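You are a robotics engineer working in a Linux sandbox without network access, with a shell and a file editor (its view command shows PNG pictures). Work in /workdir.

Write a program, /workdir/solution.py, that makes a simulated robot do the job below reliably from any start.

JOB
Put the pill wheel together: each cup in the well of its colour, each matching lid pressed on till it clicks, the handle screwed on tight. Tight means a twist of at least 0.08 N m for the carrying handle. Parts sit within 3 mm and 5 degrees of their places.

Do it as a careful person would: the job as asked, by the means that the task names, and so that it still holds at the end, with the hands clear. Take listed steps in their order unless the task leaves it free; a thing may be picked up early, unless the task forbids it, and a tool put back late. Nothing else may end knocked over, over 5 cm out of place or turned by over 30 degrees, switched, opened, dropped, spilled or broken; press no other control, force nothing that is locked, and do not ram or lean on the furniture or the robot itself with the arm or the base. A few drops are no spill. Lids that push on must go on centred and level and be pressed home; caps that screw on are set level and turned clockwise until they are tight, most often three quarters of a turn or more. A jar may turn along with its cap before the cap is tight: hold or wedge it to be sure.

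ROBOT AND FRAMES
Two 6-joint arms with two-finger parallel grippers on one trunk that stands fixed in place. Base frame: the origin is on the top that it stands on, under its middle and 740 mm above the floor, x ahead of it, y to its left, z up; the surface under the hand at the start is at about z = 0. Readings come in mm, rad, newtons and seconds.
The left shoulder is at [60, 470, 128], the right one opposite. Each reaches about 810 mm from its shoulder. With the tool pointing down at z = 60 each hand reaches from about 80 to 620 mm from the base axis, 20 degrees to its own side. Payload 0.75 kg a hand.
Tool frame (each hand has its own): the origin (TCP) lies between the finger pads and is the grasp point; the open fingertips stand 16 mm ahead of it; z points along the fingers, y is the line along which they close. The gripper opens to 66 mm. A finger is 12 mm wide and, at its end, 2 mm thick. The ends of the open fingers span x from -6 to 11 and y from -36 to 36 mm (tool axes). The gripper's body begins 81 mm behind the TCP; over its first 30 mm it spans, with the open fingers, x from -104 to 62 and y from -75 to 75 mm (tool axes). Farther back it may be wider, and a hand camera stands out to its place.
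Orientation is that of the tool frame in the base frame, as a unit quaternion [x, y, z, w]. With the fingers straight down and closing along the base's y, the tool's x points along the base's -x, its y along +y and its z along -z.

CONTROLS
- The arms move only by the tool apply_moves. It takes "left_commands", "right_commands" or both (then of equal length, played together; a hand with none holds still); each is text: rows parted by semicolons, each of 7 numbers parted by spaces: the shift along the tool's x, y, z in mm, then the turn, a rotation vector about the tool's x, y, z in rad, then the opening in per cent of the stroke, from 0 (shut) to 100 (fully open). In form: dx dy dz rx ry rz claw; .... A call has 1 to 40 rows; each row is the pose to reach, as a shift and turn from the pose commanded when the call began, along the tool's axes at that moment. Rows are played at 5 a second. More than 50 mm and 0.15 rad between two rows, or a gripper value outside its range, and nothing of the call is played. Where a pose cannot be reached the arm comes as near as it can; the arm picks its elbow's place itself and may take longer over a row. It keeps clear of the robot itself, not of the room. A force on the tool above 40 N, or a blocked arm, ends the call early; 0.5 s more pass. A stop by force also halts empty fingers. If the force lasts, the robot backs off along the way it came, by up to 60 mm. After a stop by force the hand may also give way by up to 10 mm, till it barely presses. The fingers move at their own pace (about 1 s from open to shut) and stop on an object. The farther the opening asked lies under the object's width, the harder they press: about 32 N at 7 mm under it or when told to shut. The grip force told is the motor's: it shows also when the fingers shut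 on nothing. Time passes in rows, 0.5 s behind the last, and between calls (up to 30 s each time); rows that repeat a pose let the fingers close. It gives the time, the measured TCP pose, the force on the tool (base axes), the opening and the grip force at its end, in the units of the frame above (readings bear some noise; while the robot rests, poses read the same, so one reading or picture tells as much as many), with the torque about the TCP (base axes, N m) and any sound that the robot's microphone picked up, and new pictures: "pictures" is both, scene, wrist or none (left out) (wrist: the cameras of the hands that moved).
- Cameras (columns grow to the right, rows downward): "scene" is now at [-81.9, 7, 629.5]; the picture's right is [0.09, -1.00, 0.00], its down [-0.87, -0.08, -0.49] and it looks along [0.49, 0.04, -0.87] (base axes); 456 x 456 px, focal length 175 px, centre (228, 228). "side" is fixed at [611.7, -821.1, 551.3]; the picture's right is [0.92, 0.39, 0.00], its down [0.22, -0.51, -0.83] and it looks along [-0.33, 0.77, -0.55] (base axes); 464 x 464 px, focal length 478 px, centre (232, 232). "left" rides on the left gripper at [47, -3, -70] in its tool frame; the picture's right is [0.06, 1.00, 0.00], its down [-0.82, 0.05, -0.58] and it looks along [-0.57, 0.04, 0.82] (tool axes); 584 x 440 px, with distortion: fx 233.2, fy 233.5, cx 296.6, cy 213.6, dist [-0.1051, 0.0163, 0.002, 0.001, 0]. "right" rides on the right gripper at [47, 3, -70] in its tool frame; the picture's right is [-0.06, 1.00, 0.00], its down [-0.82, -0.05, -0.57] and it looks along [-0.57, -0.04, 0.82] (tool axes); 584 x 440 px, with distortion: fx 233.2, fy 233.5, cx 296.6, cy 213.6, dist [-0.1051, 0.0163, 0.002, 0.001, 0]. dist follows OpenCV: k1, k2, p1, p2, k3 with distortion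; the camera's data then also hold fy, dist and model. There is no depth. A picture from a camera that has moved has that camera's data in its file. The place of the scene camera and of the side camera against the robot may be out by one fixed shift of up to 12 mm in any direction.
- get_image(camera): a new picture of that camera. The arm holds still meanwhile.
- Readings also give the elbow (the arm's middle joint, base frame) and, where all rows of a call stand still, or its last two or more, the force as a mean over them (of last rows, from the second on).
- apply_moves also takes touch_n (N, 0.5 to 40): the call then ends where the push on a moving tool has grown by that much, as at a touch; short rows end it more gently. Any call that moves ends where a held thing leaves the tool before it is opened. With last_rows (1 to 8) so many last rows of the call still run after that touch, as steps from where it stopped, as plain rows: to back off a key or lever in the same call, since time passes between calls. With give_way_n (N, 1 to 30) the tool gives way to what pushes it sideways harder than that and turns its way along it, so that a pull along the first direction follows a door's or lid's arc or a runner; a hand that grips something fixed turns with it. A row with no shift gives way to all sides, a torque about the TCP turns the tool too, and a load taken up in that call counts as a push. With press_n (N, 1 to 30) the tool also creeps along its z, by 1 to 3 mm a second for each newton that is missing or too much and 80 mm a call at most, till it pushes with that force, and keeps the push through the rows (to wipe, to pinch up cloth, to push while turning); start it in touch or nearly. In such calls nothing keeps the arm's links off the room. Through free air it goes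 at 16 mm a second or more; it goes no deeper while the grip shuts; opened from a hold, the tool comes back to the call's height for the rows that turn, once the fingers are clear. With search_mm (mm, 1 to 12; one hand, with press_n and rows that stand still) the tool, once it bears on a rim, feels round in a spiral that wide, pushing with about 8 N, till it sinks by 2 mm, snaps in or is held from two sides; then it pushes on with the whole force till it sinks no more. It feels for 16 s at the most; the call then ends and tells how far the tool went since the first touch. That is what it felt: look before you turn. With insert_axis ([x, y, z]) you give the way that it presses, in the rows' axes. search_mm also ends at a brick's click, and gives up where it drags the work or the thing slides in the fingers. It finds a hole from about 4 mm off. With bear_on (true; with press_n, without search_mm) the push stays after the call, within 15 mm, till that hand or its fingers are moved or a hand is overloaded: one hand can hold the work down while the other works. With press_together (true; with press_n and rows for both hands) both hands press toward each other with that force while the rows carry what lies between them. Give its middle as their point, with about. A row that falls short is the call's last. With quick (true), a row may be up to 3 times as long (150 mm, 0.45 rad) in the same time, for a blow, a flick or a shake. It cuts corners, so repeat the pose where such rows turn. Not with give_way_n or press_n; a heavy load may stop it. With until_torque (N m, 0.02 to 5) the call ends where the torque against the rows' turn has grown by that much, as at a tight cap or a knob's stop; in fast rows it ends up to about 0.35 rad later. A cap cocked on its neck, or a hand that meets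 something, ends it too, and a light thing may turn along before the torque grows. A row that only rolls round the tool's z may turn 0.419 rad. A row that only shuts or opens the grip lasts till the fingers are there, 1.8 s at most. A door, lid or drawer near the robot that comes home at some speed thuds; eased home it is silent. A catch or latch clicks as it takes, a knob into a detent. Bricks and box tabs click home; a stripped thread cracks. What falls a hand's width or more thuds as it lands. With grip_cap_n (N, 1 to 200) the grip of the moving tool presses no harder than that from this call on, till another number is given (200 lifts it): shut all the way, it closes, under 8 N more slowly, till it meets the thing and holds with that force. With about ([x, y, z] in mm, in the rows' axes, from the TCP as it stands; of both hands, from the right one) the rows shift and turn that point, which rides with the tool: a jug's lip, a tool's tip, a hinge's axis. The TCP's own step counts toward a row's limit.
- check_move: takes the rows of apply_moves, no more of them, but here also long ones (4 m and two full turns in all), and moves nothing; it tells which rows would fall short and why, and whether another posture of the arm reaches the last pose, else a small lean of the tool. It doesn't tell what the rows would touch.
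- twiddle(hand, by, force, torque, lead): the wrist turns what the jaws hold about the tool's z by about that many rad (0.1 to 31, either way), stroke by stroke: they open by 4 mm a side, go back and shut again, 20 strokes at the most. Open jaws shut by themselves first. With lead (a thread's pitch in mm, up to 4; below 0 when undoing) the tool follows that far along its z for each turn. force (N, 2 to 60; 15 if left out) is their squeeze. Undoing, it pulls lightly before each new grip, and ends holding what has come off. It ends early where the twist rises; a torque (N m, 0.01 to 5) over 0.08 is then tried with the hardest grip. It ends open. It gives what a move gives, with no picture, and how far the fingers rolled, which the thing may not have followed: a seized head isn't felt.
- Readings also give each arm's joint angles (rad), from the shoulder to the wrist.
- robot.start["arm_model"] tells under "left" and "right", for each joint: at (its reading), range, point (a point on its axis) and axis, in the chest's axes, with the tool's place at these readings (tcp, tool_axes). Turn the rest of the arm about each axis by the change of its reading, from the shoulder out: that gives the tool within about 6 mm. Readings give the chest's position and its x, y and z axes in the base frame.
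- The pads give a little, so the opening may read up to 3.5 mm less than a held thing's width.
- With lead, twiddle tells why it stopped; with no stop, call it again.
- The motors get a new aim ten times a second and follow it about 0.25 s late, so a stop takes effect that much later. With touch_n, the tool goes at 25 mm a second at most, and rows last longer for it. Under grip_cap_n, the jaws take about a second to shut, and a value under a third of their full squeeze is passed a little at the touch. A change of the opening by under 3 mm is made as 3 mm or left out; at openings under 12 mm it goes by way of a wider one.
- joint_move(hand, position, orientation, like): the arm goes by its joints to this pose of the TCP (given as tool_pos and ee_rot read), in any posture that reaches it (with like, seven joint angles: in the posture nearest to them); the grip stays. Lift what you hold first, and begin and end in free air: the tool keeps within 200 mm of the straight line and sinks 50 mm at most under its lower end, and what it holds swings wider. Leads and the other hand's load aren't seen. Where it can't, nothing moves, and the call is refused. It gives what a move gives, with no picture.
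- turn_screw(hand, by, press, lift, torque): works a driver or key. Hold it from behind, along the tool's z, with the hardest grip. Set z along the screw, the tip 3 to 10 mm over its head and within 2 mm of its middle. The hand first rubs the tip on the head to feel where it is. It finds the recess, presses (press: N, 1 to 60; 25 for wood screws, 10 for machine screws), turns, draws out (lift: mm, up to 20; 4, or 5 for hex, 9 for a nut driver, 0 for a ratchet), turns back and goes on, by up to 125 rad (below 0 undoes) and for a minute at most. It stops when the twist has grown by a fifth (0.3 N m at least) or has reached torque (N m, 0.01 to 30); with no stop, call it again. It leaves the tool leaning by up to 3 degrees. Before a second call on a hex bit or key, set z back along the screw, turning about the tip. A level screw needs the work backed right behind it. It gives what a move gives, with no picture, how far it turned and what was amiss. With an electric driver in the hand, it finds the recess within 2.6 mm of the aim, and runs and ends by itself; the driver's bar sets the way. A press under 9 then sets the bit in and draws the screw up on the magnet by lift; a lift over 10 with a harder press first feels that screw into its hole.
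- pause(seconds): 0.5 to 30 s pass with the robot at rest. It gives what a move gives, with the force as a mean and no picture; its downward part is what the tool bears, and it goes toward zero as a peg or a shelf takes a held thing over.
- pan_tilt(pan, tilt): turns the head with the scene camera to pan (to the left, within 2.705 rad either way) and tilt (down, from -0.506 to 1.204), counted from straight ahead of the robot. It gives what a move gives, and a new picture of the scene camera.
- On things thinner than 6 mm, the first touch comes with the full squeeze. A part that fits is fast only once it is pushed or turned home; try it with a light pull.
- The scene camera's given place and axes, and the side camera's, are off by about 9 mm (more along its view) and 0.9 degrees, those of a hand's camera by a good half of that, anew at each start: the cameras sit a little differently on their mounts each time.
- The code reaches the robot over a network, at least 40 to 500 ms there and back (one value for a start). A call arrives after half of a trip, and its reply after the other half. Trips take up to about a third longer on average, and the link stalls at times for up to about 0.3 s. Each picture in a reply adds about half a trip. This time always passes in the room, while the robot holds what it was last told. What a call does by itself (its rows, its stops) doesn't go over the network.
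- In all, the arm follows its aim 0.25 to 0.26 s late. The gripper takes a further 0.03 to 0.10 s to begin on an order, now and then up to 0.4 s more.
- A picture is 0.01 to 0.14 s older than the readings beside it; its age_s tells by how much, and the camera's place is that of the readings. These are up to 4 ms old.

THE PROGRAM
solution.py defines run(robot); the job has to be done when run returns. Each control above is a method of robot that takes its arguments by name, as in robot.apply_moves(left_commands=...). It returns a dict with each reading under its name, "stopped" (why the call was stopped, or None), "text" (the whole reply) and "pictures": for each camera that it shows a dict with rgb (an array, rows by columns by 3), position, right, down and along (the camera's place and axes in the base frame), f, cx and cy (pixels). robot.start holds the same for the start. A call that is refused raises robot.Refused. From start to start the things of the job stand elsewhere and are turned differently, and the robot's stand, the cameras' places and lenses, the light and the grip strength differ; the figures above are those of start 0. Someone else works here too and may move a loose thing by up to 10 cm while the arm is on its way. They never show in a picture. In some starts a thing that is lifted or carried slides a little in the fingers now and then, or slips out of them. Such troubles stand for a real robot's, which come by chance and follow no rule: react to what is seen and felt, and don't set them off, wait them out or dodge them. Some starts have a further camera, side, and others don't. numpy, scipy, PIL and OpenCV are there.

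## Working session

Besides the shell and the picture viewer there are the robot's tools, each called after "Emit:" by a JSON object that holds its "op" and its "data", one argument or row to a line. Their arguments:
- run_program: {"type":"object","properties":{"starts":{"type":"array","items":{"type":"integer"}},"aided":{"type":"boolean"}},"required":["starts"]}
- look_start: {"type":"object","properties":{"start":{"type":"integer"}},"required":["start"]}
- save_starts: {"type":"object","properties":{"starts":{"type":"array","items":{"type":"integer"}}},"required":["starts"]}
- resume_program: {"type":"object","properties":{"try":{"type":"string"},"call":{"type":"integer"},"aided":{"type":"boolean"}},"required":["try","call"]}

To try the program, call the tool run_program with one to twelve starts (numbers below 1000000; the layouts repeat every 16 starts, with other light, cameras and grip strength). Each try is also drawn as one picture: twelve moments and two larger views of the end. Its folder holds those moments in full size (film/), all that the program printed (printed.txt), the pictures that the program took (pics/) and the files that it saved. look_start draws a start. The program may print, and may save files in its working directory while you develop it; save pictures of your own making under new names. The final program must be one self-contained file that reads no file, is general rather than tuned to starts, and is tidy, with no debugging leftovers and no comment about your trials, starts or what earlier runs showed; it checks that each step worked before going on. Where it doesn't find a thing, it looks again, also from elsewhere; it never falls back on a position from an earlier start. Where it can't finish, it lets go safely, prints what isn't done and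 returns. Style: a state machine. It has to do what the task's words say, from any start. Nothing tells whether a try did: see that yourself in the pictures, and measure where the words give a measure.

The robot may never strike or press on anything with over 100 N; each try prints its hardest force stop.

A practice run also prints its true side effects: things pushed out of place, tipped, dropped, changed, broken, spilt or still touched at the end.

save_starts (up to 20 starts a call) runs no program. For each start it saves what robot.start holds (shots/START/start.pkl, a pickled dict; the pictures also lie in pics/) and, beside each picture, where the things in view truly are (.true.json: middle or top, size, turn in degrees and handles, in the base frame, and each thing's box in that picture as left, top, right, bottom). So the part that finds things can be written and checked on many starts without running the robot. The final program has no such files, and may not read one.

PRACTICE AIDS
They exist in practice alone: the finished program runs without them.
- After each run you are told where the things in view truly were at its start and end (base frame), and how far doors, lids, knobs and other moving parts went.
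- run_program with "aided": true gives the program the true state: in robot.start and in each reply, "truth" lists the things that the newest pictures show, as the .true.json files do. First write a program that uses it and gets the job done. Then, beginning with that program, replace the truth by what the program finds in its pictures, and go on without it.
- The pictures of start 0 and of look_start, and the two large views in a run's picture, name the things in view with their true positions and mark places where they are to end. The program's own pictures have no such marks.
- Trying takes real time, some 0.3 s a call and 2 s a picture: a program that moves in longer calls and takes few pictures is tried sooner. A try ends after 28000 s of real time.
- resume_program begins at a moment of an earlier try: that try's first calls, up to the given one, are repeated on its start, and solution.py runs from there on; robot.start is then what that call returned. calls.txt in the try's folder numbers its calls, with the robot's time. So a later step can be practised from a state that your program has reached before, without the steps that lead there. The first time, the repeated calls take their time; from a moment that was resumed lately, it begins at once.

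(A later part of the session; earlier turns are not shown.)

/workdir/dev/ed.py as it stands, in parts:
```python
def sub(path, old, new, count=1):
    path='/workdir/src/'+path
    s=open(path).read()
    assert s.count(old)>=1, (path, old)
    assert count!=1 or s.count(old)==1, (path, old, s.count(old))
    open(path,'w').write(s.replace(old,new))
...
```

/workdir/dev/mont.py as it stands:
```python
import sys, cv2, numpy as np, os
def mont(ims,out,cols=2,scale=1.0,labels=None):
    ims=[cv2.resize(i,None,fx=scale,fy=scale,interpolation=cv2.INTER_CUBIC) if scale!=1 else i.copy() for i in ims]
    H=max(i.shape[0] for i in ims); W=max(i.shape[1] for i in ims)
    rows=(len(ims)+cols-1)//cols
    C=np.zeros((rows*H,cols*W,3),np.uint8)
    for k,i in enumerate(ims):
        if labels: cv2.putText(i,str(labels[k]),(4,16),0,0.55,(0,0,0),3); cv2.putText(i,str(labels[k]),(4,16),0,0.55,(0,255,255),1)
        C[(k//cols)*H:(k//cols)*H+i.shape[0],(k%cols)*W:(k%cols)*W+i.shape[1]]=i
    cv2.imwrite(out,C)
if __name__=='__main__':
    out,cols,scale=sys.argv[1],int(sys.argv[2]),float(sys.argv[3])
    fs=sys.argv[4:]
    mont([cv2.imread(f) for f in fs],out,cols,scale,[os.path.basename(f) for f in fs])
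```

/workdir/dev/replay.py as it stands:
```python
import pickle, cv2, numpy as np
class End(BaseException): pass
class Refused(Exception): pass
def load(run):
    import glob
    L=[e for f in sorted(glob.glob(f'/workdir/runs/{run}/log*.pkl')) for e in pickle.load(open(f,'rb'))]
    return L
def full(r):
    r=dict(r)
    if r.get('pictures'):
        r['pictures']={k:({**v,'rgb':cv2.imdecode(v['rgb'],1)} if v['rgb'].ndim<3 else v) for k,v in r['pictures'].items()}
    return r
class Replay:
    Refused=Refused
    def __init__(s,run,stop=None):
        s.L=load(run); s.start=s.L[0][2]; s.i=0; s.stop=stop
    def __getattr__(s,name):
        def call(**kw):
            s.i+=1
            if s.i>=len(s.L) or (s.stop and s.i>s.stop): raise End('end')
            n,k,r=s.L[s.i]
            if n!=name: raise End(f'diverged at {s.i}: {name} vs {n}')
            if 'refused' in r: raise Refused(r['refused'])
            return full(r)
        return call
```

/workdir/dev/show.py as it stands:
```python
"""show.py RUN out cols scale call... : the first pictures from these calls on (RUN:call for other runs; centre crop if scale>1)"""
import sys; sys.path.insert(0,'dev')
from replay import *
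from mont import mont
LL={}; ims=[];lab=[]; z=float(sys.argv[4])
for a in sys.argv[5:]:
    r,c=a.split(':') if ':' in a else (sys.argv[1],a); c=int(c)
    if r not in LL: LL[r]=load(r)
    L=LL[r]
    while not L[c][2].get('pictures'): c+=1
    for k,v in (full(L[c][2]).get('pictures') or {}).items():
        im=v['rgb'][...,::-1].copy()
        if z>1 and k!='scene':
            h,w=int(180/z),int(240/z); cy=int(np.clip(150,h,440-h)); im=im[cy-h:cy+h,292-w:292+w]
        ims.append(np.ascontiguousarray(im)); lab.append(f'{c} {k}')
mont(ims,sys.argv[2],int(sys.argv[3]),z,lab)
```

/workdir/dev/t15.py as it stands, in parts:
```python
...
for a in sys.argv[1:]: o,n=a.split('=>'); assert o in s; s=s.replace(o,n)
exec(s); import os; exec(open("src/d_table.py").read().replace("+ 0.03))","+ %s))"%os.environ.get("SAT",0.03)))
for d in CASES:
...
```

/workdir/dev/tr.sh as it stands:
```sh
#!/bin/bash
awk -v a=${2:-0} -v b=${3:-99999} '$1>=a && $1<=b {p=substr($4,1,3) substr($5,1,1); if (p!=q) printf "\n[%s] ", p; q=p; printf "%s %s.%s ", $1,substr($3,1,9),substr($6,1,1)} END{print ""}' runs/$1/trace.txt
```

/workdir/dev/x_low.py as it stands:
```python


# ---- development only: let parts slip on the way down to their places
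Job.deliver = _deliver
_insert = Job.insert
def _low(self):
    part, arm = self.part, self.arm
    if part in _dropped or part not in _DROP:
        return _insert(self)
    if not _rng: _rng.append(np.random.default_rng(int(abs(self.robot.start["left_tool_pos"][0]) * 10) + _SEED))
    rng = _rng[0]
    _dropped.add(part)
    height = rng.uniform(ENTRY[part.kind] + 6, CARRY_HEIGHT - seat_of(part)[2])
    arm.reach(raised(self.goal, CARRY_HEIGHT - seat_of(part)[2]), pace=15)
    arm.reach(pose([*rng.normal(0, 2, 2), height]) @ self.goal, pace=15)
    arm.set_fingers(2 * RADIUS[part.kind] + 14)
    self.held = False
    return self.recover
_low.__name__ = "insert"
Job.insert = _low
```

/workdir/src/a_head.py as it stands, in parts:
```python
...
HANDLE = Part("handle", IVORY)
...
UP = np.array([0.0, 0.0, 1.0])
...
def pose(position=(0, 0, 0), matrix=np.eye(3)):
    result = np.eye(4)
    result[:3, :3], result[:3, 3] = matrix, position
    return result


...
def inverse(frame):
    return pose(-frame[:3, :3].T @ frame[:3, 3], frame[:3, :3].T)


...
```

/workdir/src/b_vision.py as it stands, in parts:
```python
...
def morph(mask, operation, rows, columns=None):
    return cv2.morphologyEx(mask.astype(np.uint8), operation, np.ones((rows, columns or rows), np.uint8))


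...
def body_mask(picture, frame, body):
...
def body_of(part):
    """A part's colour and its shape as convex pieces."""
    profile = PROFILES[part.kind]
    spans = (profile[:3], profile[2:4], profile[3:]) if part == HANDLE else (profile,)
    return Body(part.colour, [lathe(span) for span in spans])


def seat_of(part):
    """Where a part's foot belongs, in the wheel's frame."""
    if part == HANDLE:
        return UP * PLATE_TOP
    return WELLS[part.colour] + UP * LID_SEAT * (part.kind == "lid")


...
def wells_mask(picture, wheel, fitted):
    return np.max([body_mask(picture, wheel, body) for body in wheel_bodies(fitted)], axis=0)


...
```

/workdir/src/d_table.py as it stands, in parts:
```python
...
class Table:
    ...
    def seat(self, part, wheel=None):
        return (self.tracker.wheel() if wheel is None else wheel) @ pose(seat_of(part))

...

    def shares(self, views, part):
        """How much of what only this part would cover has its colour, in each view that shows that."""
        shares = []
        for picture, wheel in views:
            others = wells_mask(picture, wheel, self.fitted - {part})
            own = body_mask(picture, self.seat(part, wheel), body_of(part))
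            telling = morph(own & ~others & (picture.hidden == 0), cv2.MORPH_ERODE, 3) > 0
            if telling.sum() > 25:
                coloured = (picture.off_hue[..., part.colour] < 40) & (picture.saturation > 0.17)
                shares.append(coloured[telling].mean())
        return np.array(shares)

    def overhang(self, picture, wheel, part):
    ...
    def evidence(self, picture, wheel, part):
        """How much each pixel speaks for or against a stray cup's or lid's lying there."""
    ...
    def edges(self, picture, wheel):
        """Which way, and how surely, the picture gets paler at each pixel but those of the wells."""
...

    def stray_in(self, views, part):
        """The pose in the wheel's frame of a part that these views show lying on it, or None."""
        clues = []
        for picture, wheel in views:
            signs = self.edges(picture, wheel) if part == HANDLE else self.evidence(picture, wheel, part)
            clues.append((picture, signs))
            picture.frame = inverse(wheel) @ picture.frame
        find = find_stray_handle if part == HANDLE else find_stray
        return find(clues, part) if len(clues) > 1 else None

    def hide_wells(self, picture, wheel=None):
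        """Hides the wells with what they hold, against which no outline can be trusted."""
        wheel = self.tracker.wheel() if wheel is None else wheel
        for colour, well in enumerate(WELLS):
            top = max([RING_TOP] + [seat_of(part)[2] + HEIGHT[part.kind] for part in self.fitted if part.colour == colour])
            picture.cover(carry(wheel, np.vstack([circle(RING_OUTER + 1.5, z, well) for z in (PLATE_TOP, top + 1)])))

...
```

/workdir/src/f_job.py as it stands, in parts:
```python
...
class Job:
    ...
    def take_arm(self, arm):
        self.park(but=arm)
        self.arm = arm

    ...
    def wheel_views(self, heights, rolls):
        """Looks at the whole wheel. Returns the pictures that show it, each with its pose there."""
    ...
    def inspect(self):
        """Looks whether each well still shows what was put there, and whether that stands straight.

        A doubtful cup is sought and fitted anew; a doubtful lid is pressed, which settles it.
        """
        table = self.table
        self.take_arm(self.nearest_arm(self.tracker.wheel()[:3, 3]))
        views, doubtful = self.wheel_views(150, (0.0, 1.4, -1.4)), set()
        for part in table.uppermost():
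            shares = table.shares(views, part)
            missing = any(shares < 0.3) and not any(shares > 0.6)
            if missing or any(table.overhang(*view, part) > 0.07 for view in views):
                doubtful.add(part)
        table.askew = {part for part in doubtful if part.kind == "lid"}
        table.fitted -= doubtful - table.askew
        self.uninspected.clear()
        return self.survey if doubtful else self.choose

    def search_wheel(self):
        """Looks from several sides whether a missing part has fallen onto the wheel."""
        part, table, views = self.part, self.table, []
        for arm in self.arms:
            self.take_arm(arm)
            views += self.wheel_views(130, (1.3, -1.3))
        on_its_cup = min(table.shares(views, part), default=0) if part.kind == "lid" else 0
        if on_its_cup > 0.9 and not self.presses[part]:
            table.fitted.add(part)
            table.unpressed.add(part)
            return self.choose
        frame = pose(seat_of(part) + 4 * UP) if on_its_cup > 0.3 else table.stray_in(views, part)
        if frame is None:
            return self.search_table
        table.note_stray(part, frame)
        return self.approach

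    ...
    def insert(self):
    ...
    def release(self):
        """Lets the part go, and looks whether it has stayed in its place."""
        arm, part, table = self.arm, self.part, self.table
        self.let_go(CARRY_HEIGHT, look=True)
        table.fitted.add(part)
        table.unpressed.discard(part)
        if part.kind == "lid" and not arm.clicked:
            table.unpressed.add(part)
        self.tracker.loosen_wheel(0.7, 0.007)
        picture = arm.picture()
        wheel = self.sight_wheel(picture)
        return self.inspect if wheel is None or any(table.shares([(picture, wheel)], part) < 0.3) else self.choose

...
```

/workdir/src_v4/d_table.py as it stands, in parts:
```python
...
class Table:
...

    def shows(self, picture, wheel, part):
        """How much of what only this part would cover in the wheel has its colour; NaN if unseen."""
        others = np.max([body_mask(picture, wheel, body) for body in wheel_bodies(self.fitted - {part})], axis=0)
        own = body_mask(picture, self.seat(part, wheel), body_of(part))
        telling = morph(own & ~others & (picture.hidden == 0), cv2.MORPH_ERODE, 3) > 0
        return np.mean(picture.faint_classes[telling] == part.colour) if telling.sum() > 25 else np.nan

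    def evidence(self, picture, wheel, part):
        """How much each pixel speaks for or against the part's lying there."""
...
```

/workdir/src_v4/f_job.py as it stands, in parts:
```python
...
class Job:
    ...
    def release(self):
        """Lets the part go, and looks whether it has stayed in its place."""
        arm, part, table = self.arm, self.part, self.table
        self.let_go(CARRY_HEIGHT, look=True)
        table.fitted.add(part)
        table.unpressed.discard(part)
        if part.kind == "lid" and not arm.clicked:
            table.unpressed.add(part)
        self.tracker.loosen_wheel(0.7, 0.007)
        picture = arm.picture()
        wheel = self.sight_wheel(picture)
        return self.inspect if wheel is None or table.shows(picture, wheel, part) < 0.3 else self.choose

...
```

View /workdir/dev/a.png

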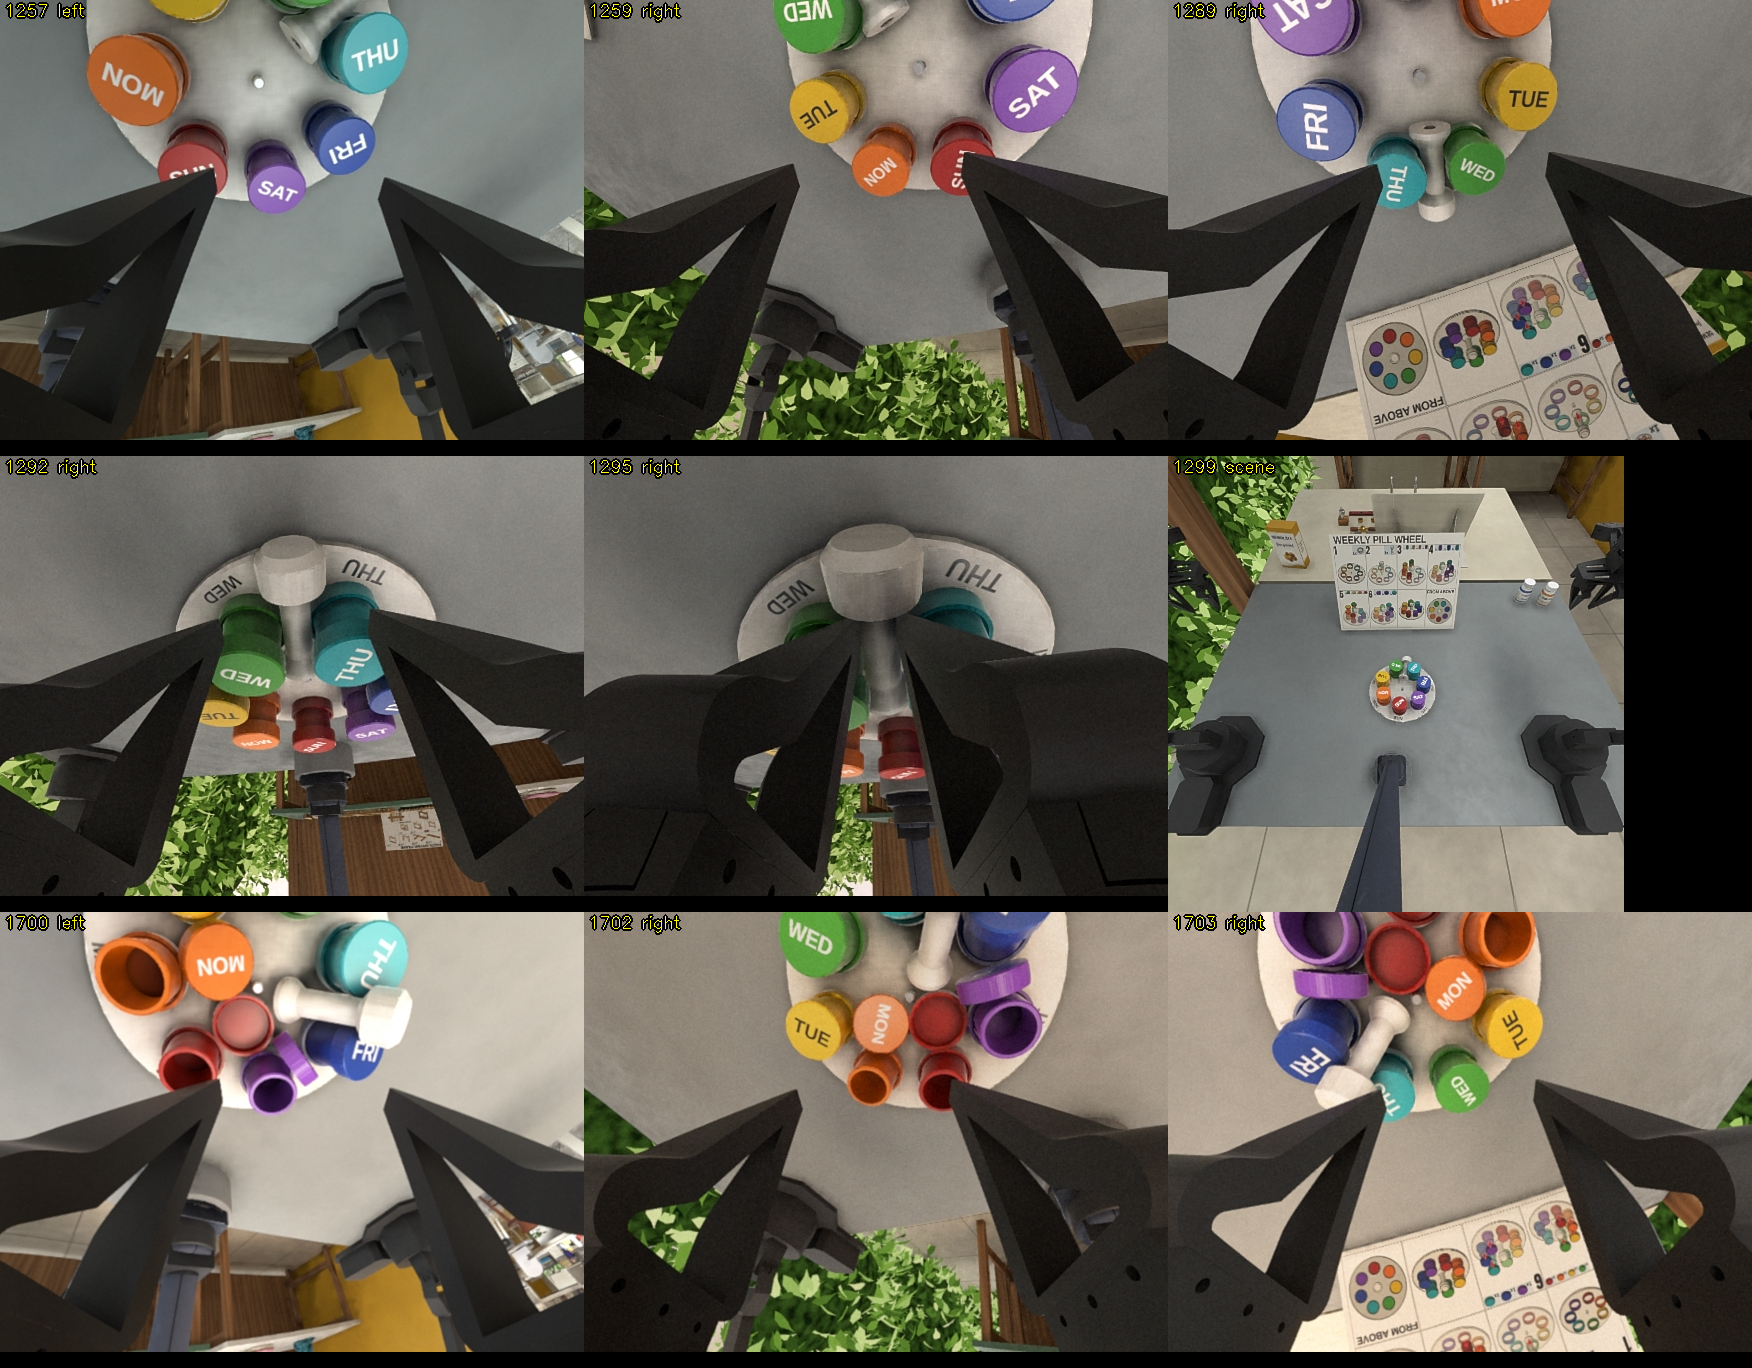

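```bash
cd /workdir && python3 - <<'EOF'
import sys; sys.path.insert(0,'dev')
from ed import *
sub('f_job.py','''        part, table, views = self.part, self.table, []
        for arm in self.arms:
            self.take_arm(arm)
            for picture, wheel in self.wheel_views(130, (1.3, -1.3)):
                signs = table.edges(picture, wheel) if part == HANDLE else table.evidence(picture, wheel, part)
                views.append((picture, signs))
                picture.frame = inverse(wheel) @ picture.frame
        find = find_stray_handle if part == HANDLE else find_stray
        frame = find(views, part) if len(views) > 1 else None
        if frame is None:
''','''        part, table, views = self.part, self.table, []
        for arm in self.arms:
            self.take_arm(arm)
            views += self.wheel_views(130, (1.3, -1.3))
        on_its_cup = min(table.shares(views, part), default=0) if part.kind == "lid" else 0
        if on_its_cup > 0.9 and not self.presses[part]:
            table.fitted.add(part)
            table.unpressed.add(part)
            return self.choose
        frame = pose(seat_of(part) + 4 * UP) if on_its_cup > 0.3 else table.stray_in(views, part)
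        if frame is None:
''')
sub('f_job.py','''            shares = np.array([table.shows(*view, part) for view in views])
''','''            shares = table.shares(views, part)
''')
sub('f_job.py','''wheel is None or table.shows(picture, wheel, part) < 0.3 else''','''wheel is None or any(table.shares([(picture, wheel)], part) < 0.3) else''')
sub('d_table.py','''    def shows(self, picture, wheel, part):
        """How much of what only this part would cover in the wheel has its colour; NaN if unseen."""
        others = wells_mask(picture, wheel, self.fitted - {part})
        own = body_mask(picture, self.seat(part, wheel), body_of(part))
        telling = morph(own & ~others & (picture.hidden == 0), cv2.MORPH_ERODE, 3) > 0
        coloured = (picture.off_hue[..., part.colour] < 40) & (picture.saturation > 0.17)
        return np.mean(coloured[telling]) if telling.sum() > 25 else np.nan
''','''    def shares(self, views, part):
        """How much of what only this part would cover has its colour, in each view that shows that."""
        shares = []
        for picture, wheel in views:
            others = wells_mask(picture, wheel, self.fitted - {part})
            own = body_mask(picture, self.seat(part, wheel), body_of(part))
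            telling = morph(own & ~others & (picture.hidden == 0), cv2.MORPH_ERODE, 3) > 0
            if telling.sum() > 25:
                coloured = (picture.off_hue[..., part.colour] < 40) & (picture.saturation > 0.17)
                shares.append(coloured[telling].mean())
        return np.array(shares)
''')
sub('d_table.py','''    def hide_wells(self''','''    def stray_in(self, views, part):
        """The pose in the wheel's frame of a part that these views show lying on it, or None."""
        clues = []
        for picture, wheel in views:
            signs = self.edges(picture, wheel) if part == HANDLE else self.evidence(picture, wheel, part)
            clues.append((picture, signs))
            picture.frame = inverse(wheel) @ picture.frame
        find = find_stray_handle if part == HANDLE else find_stray
        return find(clues, part) if len(clues) > 1 else None

    def hide_wells(self''')
EOF
grep -n "shows(" src/*.py; cat dev/x_lids.py; dev/build.sh dev/x_drop.py dev/x_low.py dev/x_lids.py
```

```text
_DROP, _SEED = {part for part in PARTS if part.kind != "cup"}, 2
2182 solution.py
```

Emit:
{"op": "run_program", "data": {
  "starts": [75,76,77,78],
  "aided": true
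}}

```text
start 75: the program ran to its end; ended at 2004 s after 811 calls; force stops 0; side effects: none; picture: runs/039_start75/film.png
truly, at the start (base frame, mm): pill wheel middle [228.0, -22.0, 11.0], turned -96.0 degrees; pill cup middle [440.0, 27.0, 20.0], turned -58.0 degrees; pill cup middle [300.0, 326.0, 20.0], turned 76.0 degrees; pill cup middle [65.0, 282.0, 20.0], turned -124.0 degrees; pill cup middle [171.0, 160.0, 20.0], turned -78.0 degrees; pill cup middle [238.0, 391.0, 20.0], turned -58.0 degrees; pill cup middle [497.0, 114.0, 20.0], turned -70.0 degrees; pill cup middle [336.0, 224.0, 20.0], turned -26.0 degrees; pill cup lid middle [510.0, -286.0, 7.0], turned -180.0 degrees; pill cup lid middle [331.0, -259.0, 7.0], turned 3.0 degrees; pill cup lid middle [272.0, -413.0, 7.0], turned -2.0 degrees; pill cup lid middle [209.0, -209.0, 7.0], turned 6.0 degrees; pill cup lid middle [152.0, -312.0, 7.0], turned 147.0 degrees; pill cup lid middle [564.0, -372.0, 7.0], turned -38.0 degrees; pill cup lid middle [358.0, -359.0, 7.0], turned 13.0 degrees; carrying handle middle [446.0, -106.0, 16.0], turned -27.0 degrees
truly, at the end (base frame, mm): pill wheel middle [229.0, -14.0, 11.0], turned -96.0 degrees; pill cup middle [164.0, -9.0, 29.0], turned -94.0 degrees; pill cup middle [193.0, 41.0, 29.0], turned 5.0 degrees; pill cup middle [251.0, 48.0, 29.0], turned -54.0 degrees; pill cup middle [291.0, 9.0, 29.0], turned -72.0 degrees; pill cup middle [286.0, -48.0, 29.0], turned -108.0 degrees; pill cup middle [238.0, -79.0, 29.0], turned -154.0 degrees; pill cup middle [184.0, -61.0, 29.0], turned -25.0 degrees; pill cup lid middle [164.0, -9.0, 47.0], turned -55.0 degrees; pill cup lid middle [193.0, 41.0, 47.0], turned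 154.0 degrees; pill cup lid middle [251.0, 48.0, 47.0], turned 61.0 degrees; pill cup lid middle [291.0, 9.0, 47.0], turned 113.0 degrees; pill cup lid middle [286.0, -48.0, 47.0], turned 143.0 degrees; pill cup lid middle [238.0, -79.0, 47.0], turned 38.0 degrees; pill cup lid middle [184.0, -61.0, 47.0], turned 121.0 degrees; carrying handle middle [229.0, -14.0, 49.0], turned 6.0 degrees
173 red lid no stray
213 orange lid stray z 29 tilt 31 true 162 err [-8.  1.  7.]
517 teal lid no stray
546 blue lid no stray
582 purple lid stray z 18 tilt 13 true 180 err [-6.  1.  2.]
705 handle stray z 53 tilt 24 true 26 err [-6.  2.  1.]
The pill wheel is put together.
calls 812 cpu 114 {'prepare': 1, 'calibrate': 1, 'survey': 10, 'approach': 39, 'check_ends': 31, 'grasp': 35, 'lift': 34, 'deliver': 20, 'insert': 20, 'release': 11, 'inspect': 6, 'recover': 8, 'back_off': 9, 'search_wheel': 6, 'press': 7, 'work_free': 3, 'carry_to_spot': 15, 'put_aside': 2, 'set_down': 14, 'start_thread': 1, 'screw': 4, 'next_stroke': 3, 'regrip': 3, 'tighten': 1, 'leave_handle': 1, 'finish': 1}

start 76: the program ran to its end; ended at 2273 s after 745 calls; force stops 0; side effects: none; picture: runs/039_start76/film.png
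truly, at the start (base frame, mm): pill wheel middle [310.0, 7.0, 11.0], turned -92.0 degrees; pill cup middle [464.0, -137.0, 20.0], turned -111.0 degrees; pill cup middle [308.0, 443.0, 20.0], turned 24.0 degrees; pill cup middle [176.0, 323.0, 20.0], turned -174.0 degrees; pill cup middle [360.0, 218.0, 20.0], turned -70.0 degrees; pill cup middle [487.0, 256.0, 20.0], turned 91.0 degrees; pill cup middle [44.0, 166.0, 20.0], turned 88.0 degrees; pill cup middle [423.0, 160.0, 20.0], turned 164.0 degrees; pill cup lid middle [39.0, -244.0, 7.0], turned -85.0 degrees; pill cup lid middle [129.0, -255.0, 7.0], turned -90.0 degrees; pill cup lid middle [488.0, 51.0, 7.0], turned -34.0 degrees; pill cup lid middle [419.0, -402.0, 7.0], turned -154.0 degrees; pill cup lid middle [258.0, -262.0, 7.0], turned -105.0 degrees; pill cup lid middle [382.0, -315.0, 7.0], turned -113.0 degrees; pill cup lid middle [206.0, -160.0, 7.0], turned -169.0 degrees; carrying handle middle [353.0, -176.0, 16.0], turned 114.0 degrees
truly, at the end (base frame, mm): pill wheel middle [308.0, 8.0, 11.0], turned -93.0 degrees; pill cup middle [243.0, 12.0, 29.0], turned -85.0 degrees; pill cup middle [270.0, 62.0, 29.0], turned -70.0 degrees; pill cup middle [326.0, 72.0, 29.0], turned -135.0 degrees; pill cup middle [369.0, 33.0, 29.0], turned -89.0 degrees; pill cup middle [366.0, -23.0, 29.0], turned 58.0 degrees; pill cup middle [320.0, -57.0, 29.0], turned -66.0 degrees; pill cup middle [264.0, -41.0, 29.0], turned -100.0 degrees; pill cup lid middle [243.0, 12.0, 47.0], turned 27.0 degrees; pill cup lid middle [270.0, 62.0, 47.0], turned 26.0 degrees; pill cup lid middle [326.0, 72.0, 47.0], turned -8.0 degrees; pill cup lid middle [369.0, 33.0, 47.0], turned -135.0 degrees; pill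 cup lid middle [366.0, -23.0, 47.0], turned -94.0 degrees; pill cup lid middle [320.0, -57.0, 47.0], turned -82.0 degrees; pill cup lid middle [264.0, -41.0, 48.0], turned 157.0 degrees; carrying handle middle [308.0, 8.0, 49.0], turned -91.0 degrees
190 red lid stray z 15 tilt 14 true 164 err [-1. -0.  3.]
297 orange lid no stray
331 yellow lid no stray
431 teal lid no stray
463 blue lid no stray
493 purple lid stray z 50 tilt 0 true 21 err [-7. -2. -1.]
520 purple cup no stray
540 purple cup no stray
560 purple cup no stray
580 purple cup no stray
640 handle no stray
Not done: purple cup, purple lid
calls 746 cpu 132 {'prepare': 1, 'calibrate': 1, 'survey': 19, 'approach': 34, 'check_ends': 24, 'grasp': 27, 'lift': 26, 'deliver': 18, 'insert': 18, 'release': 9, 'inspect': 6, 'recover': 8, 'back_off': 9, 'search_wheel': 11, 'work_free': 3, 'carry_to_spot': 8, 'set_down': 8, 'press': 5, 'put_aside': 1, 'search_table': 5, 'postpone': 5, 'start_thread': 1, 'screw': 4, 'next_stroke': 3, 'regrip': 3, 'tighten': 1, 'leave_handle': 1, 'finish': 1}

start 77: the program ran to its end; ended at 3518 s after 1143 calls; force stops 0; side effects: none; picture: runs/039_start77/film.png
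truly, at the start (base frame, mm): pill wheel middle [289.0, -109.0, 11.0], turned -89.0 degrees; pill cup middle [126.0, 31.0, 20.0], turned -170.0 degrees; pill cup middle [322.0, 76.0, 20.0], turned -119.0 degrees; pill cup middle [305.0, 349.0, 20.0], turned 19.0 degrees; pill cup middle [320.0, 232.0, 20.0], turned 10.0 degrees; pill cup middle [451.0, 14.0, 20.0], turned 13.0 degrees; pill cup middle [215.0, 278.0, 20.0], turned -177.0 degrees; pill cup middle [253.0, 75.0, 20.0], turned -161.0 degrees; pill cup lid middle [186.0, -276.0, 7.0], turned -75.0 degrees; pill cup lid middle [463.0, -284.0, 7.0], turned -156.0 degrees; pill cup lid middle [173.0, -389.0, 7.0], turned -41.0 degrees; pill cup lid middle [496.0, -486.0, 7.0], turned 117.0 degrees; pill cup lid middle [535.0, -410.0, 7.0], turned 148.0 degrees; pill cup lid middle [376.0, -416.0, 7.0], turned -65.0 degrees; pill cup lid middle [322.0, -260.0, 7.0], turned 15.0 degrees; carrying handle middle [473.0, -132.0, 16.0], turned 119.0 degrees
truly, at the end (base frame, mm): pill wheel middle [288.0, -116.0, 11.0], turned -89.0 degrees; pill cup middle [222.0, -117.0, 29.0], turned 174.0 degrees; pill cup middle [246.0, -65.0, 29.0], turned -149.0 degrees; pill cup middle [301.0, -52.0, 29.0], turned 109.0 degrees; pill cup middle [347.0, -86.0, 29.0], turned -127.0 degrees; pill cup middle [435.0, -238.0, 20.0], turned -162.0 degrees; pill cup middle [303.0, -181.0, 29.0], turned -41.0 degrees; pill cup middle [248.0, -168.0, 29.0], turned -102.0 degrees; pill cup lid middle [222.0, -117.0, 47.0], turned 1.0 degrees; pill cup lid middle [246.0, -65.0, 47.0], turned -111.0 degrees; pill cup lid middle [301.0, -52.0, 47.0], turned -79.0 degrees; pill cup lid middle [347.0, -86.0, 47.0], turned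 -68.0 degrees; pill cup lid middle [415.0, -114.0, 7.0], turned -79.0 degrees; pill cup lid middle [378.0, -387.0, 21.0], turned -120.0 degrees; pill cup lid middle [248.0, -168.0, 47.0], turned 30.0 degrees; carrying handle middle [288.0, -116.0, 49.0], turned 34.0 degrees
182 red lid no stray
218 orange lid no stray
254 yellow lid no stray
283 green lid stray z 31 tilt 72 true 90 err [ 8. -4.  1.]
411 teal lid stray z 13 tilt 14 true 166 err [ 5. -2.  2.]
437 teal cup stray z 28 tilt 2 true 0 err [ 5. -2. -1.]
487 teal cup stray z 29 tilt 4 true 0 err [ 5. -2. -0.]
535 teal cup stray z 28 tilt 1 true 0 err [ 5. -1. -1.]
582 teal cup stray z 29 tilt 3 true 0 err [ 5. -2. -0.]
630 teal cup stray z 28 tilt 3 true 0 err [ 5. -2. -1.]
678 teal cup stray z 29 tilt 2 true 0 err [ 5. -1. -0.]
727 teal cup stray z 28 tilt 2 true 0 err [ 6. -2. -1.]
776 teal cup stray z 28 tilt 3 true 0 err [ 5. -3. -1.]
825 blue lid stray z 19 tilt 27 true 154 err [3. 2. 4.]
979 purple lid no stray
1044 handle no stray
Not done: teal cup, teal lid, blue lid
calls 1144 cpu 212 {'prepare': 1, 'calibrate': 1, 'survey': 24, 'approach': 58, 'check_ends': 45, 'grasp': 48, 'lift': 45, 'deliver': 24, 'insert': 24, 'release': 15, 'inspect': 22, 'recover': 8, 'back_off': 11, 'search_wheel': 16, 'press': 5, 'work_free': 12, 'carry_to_spot': 28, 'put_aside': 8, 'set_down': 21, 'search_table': 1, 'postpone': 1, 'start_thread': 1, 'screw': 4, 'next_stroke': 3, 'regrip': 3, 'tighten': 1, 'leave_handle': 1, 'finish': 1}

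start 78: the program ran to its end; ended at 1831 s after 729 calls; force stops 0; side effects: none; picture: runs/039_start78/film.png
truly, at the start (base frame, mm): pill wheel middle [320.0, 0.0, 11.0], turned -90.0 degrees; pill cup middle [368.0, 168.0, 20.0], turned 148.0 degrees; pill cup middle [430.0, 155.0, 20.0], turned 12.0 degrees; pill cup middle [261.0, 146.0, 20.0], turned 31.0 degrees; pill cup middle [432.0, 312.0, 20.0], turned -114.0 degrees; pill cup middle [112.0, 125.0, 20.0], turned -154.0 degrees; pill cup middle [517.0, 76.0, 20.0], turned 55.0 degrees; pill cup middle [250.0, 295.0, 20.0], turned -35.0 degrees; pill cup lid middle [274.0, -356.0, 7.0], turned 12.0 degrees; pill cup lid middle [295.0, -194.0, 7.0], turned -149.0 degrees; pill cup lid middle [515.0, -213.0, 7.0], turned 132.0 degrees; pill cup lid middle [63.0, -102.0, 7.0], turned -112.0 degrees; pill cup lid middle [210.0, -472.0, 7.0], turned 134.0 degrees; pill cup lid middle [459.0, -319.0, 7.0], turned 143.0 degrees; pill cup lid middle [194.0, -234.0, 7.0], turned 80.0 degrees; carrying handle middle [403.0, -207.0, 16.0], turned -151.0 degrees
truly, at the end (base frame, mm): pill wheel middle [318.0, 4.0, 11.0], turned -90.0 degrees; pill cup middle [253.0, 3.0, 29.0], turned 114.0 degrees; pill cup middle [277.0, 56.0, 29.0], turned -33.0 degrees; pill cup middle [334.0, 68.0, 29.0], turned 75.0 degrees; pill cup middle [378.0, 32.0, 29.0], turned -143.0 degrees; pill cup middle [377.0, -25.0, 29.0], turned 10.0 degrees; pill cup middle [332.0, -61.0, 29.0], turned 53.0 degrees; pill cup middle [277.0, -48.0, 29.0], turned -80.0 degrees; pill cup lid middle [253.0, 3.0, 47.0], turned -71.0 degrees; pill cup lid middle [277.0, 56.0, 47.0], turned -131.0 degrees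; pill cup lid middle [334.0, 68.0, 47.0], turned 149.0 degrees; pill cup lid middle [378.0, 32.0, 47.0], turned 131.0 degrees; pill cup lid middle [377.0, -25.0, 47.0], turned 38.0 degrees; pill cup lid middle [332.0, -61.0, 47.0], turned -174.0 degrees; pill cup lid middle [277.0, -48.0, 47.0], turned 52.0 degrees; carrying handle middle [318.0, 4.0, 49.0], turned -158.0 degrees
176 red lid stray z 34 tilt 90 true 90 err [ 4. -2.  4.]
310 orange lid no stray
341 yellow lid no stray
520 teal lid no stray
554 blue lid no stray
585 purple lid no stray
639 handle stray z 50 tilt 40 true 40 err [ 3. -0.  1.]
The pill wheel is put together.
calls 730 cpu 99 {'prepare': 1, 'calibrate': 1, 'survey': 10, 'approach': 33, 'check_ends': 26, 'grasp': 30, 'lift': 29, 'deliver': 18, 'insert': 18, 'release': 9, 'inspect': 5, 'recover': 8, 'back_off': 9, 'search_wheel': 7, 'work_free': 2, 'carry_to_spot': 15, 'set_down': 11, 'put_aside': 4, 'press': 7, 'start_thread': 1, 'screw': 4, 'next_stroke': 3, 'regrip': 3, 'tighten': 1, 'leave_handle': 1, 'finish': 1}
```

```bash
cd /workdir; dev/tr.sh 039_start76 478 545; dev/tr.sh 039_start77 398 490;  dev/tr.sh 039_start77 810 975; python3 dev/show.py 039_start76 dev/a.png 4 1.3 489 492 494 496 498 500 503 506 509 511 512 513
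```

```text
[purl] 479 lift.r 480 deliver.r 481 insert.r 484 recover.r 484 back_off.r 486 survey.r 488 search_wh.r 493 approach.r 494 check_end.r 494 grasp.r 498 work_free.r 499 lift.r 500 carry_to_.r 500 put_aside.r 501 set_down.r 509 inspect.r 513 survey.l 
[purc] 515 search_wh.l 520 search_ta.r 533 postpone.r 533 survey.r 535 search_wh.r 540 search_ta.r 

[teal] 398 approach.r 399 check_end.r 399 approach.r 400 grasp.r 402 back_off.r 404 survey.r 406 search_wh.r 411 approach.r 412 check_end.r 412 approach.r 413 grasp.r 417 work_free.r 418 lift.r 419 carry_to_.r 419 put_aside.r 420 set_down.r 427 inspect.r 430 survey.r 
[teac] 432 search_wh.r 437 approach.r 438 check_end.r 438 grasp.r 442 work_free.r 443 lift.r 444 carry_to_.r 445 set_down.r 453 inspect.r 456 approach.r 457 check_end.r 457 grasp.r 461 lift.r 462 deliver.r 463 insert.r 475 release.r 
[teal] 477 inspect.r 480 survey.r 
[teac] 482 search_wh.r 487 approach.r 488 check_end.r 488 grasp.r 

[blul] 810 survey.r 812 approach.r 813 check_end.r 813 approach.r 814 grasp.r 816 back_off.r 818 survey.r 820 search_wh.r 825 approach.r 826 check_end.r 826 approach.r 827 grasp.r 831 work_free.r 832 lift.r 833 carry_to_.r 834 set_down.r 843 inspect.r 846 approach.r 847 check_end.r 848 grasp.r 853 lift.r 854 carry_to_.r 854 put_aside.r 854 carry_to_.r 855 set_down.r 865 approach.r 866 check_end.r 868 grasp.r 872 lift.r 873 carry_to_.r 873 put_aside.r 873 carry_to_.r 874 set_down.r 884 approach.r 885 check_end.r 887 grasp.r 891 lift.r 892 carry_to_.r 892 put_aside.r 892 carry_to_.r 893 set_down.r 903 approach.r 904 check_end.r 906 grasp.r 910 lift.r 911 carry_to_.r 911 put_aside.r 911 carry_to_.r 912 set_down.r 922 approach.r 923 check_end.r 925 grasp.r 929 lift.r 930 carry_to_.r 930 put_aside.r 930 carry_to_.r 931 set_down.r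 941 approach.r 942 check_end.r 944 grasp.r 948 lift.r 949 carry_to_.r 949 put_aside.r 949 carry_to_.r 950 set_down.r 
[purl] 960 approach.r 961 check_end.r 961 grasp.r 965 lift.r 966 deliver.r 967 insert.r 970 recover.r 970 back_off.r 972 survey.r 974 search_wh.r 
```

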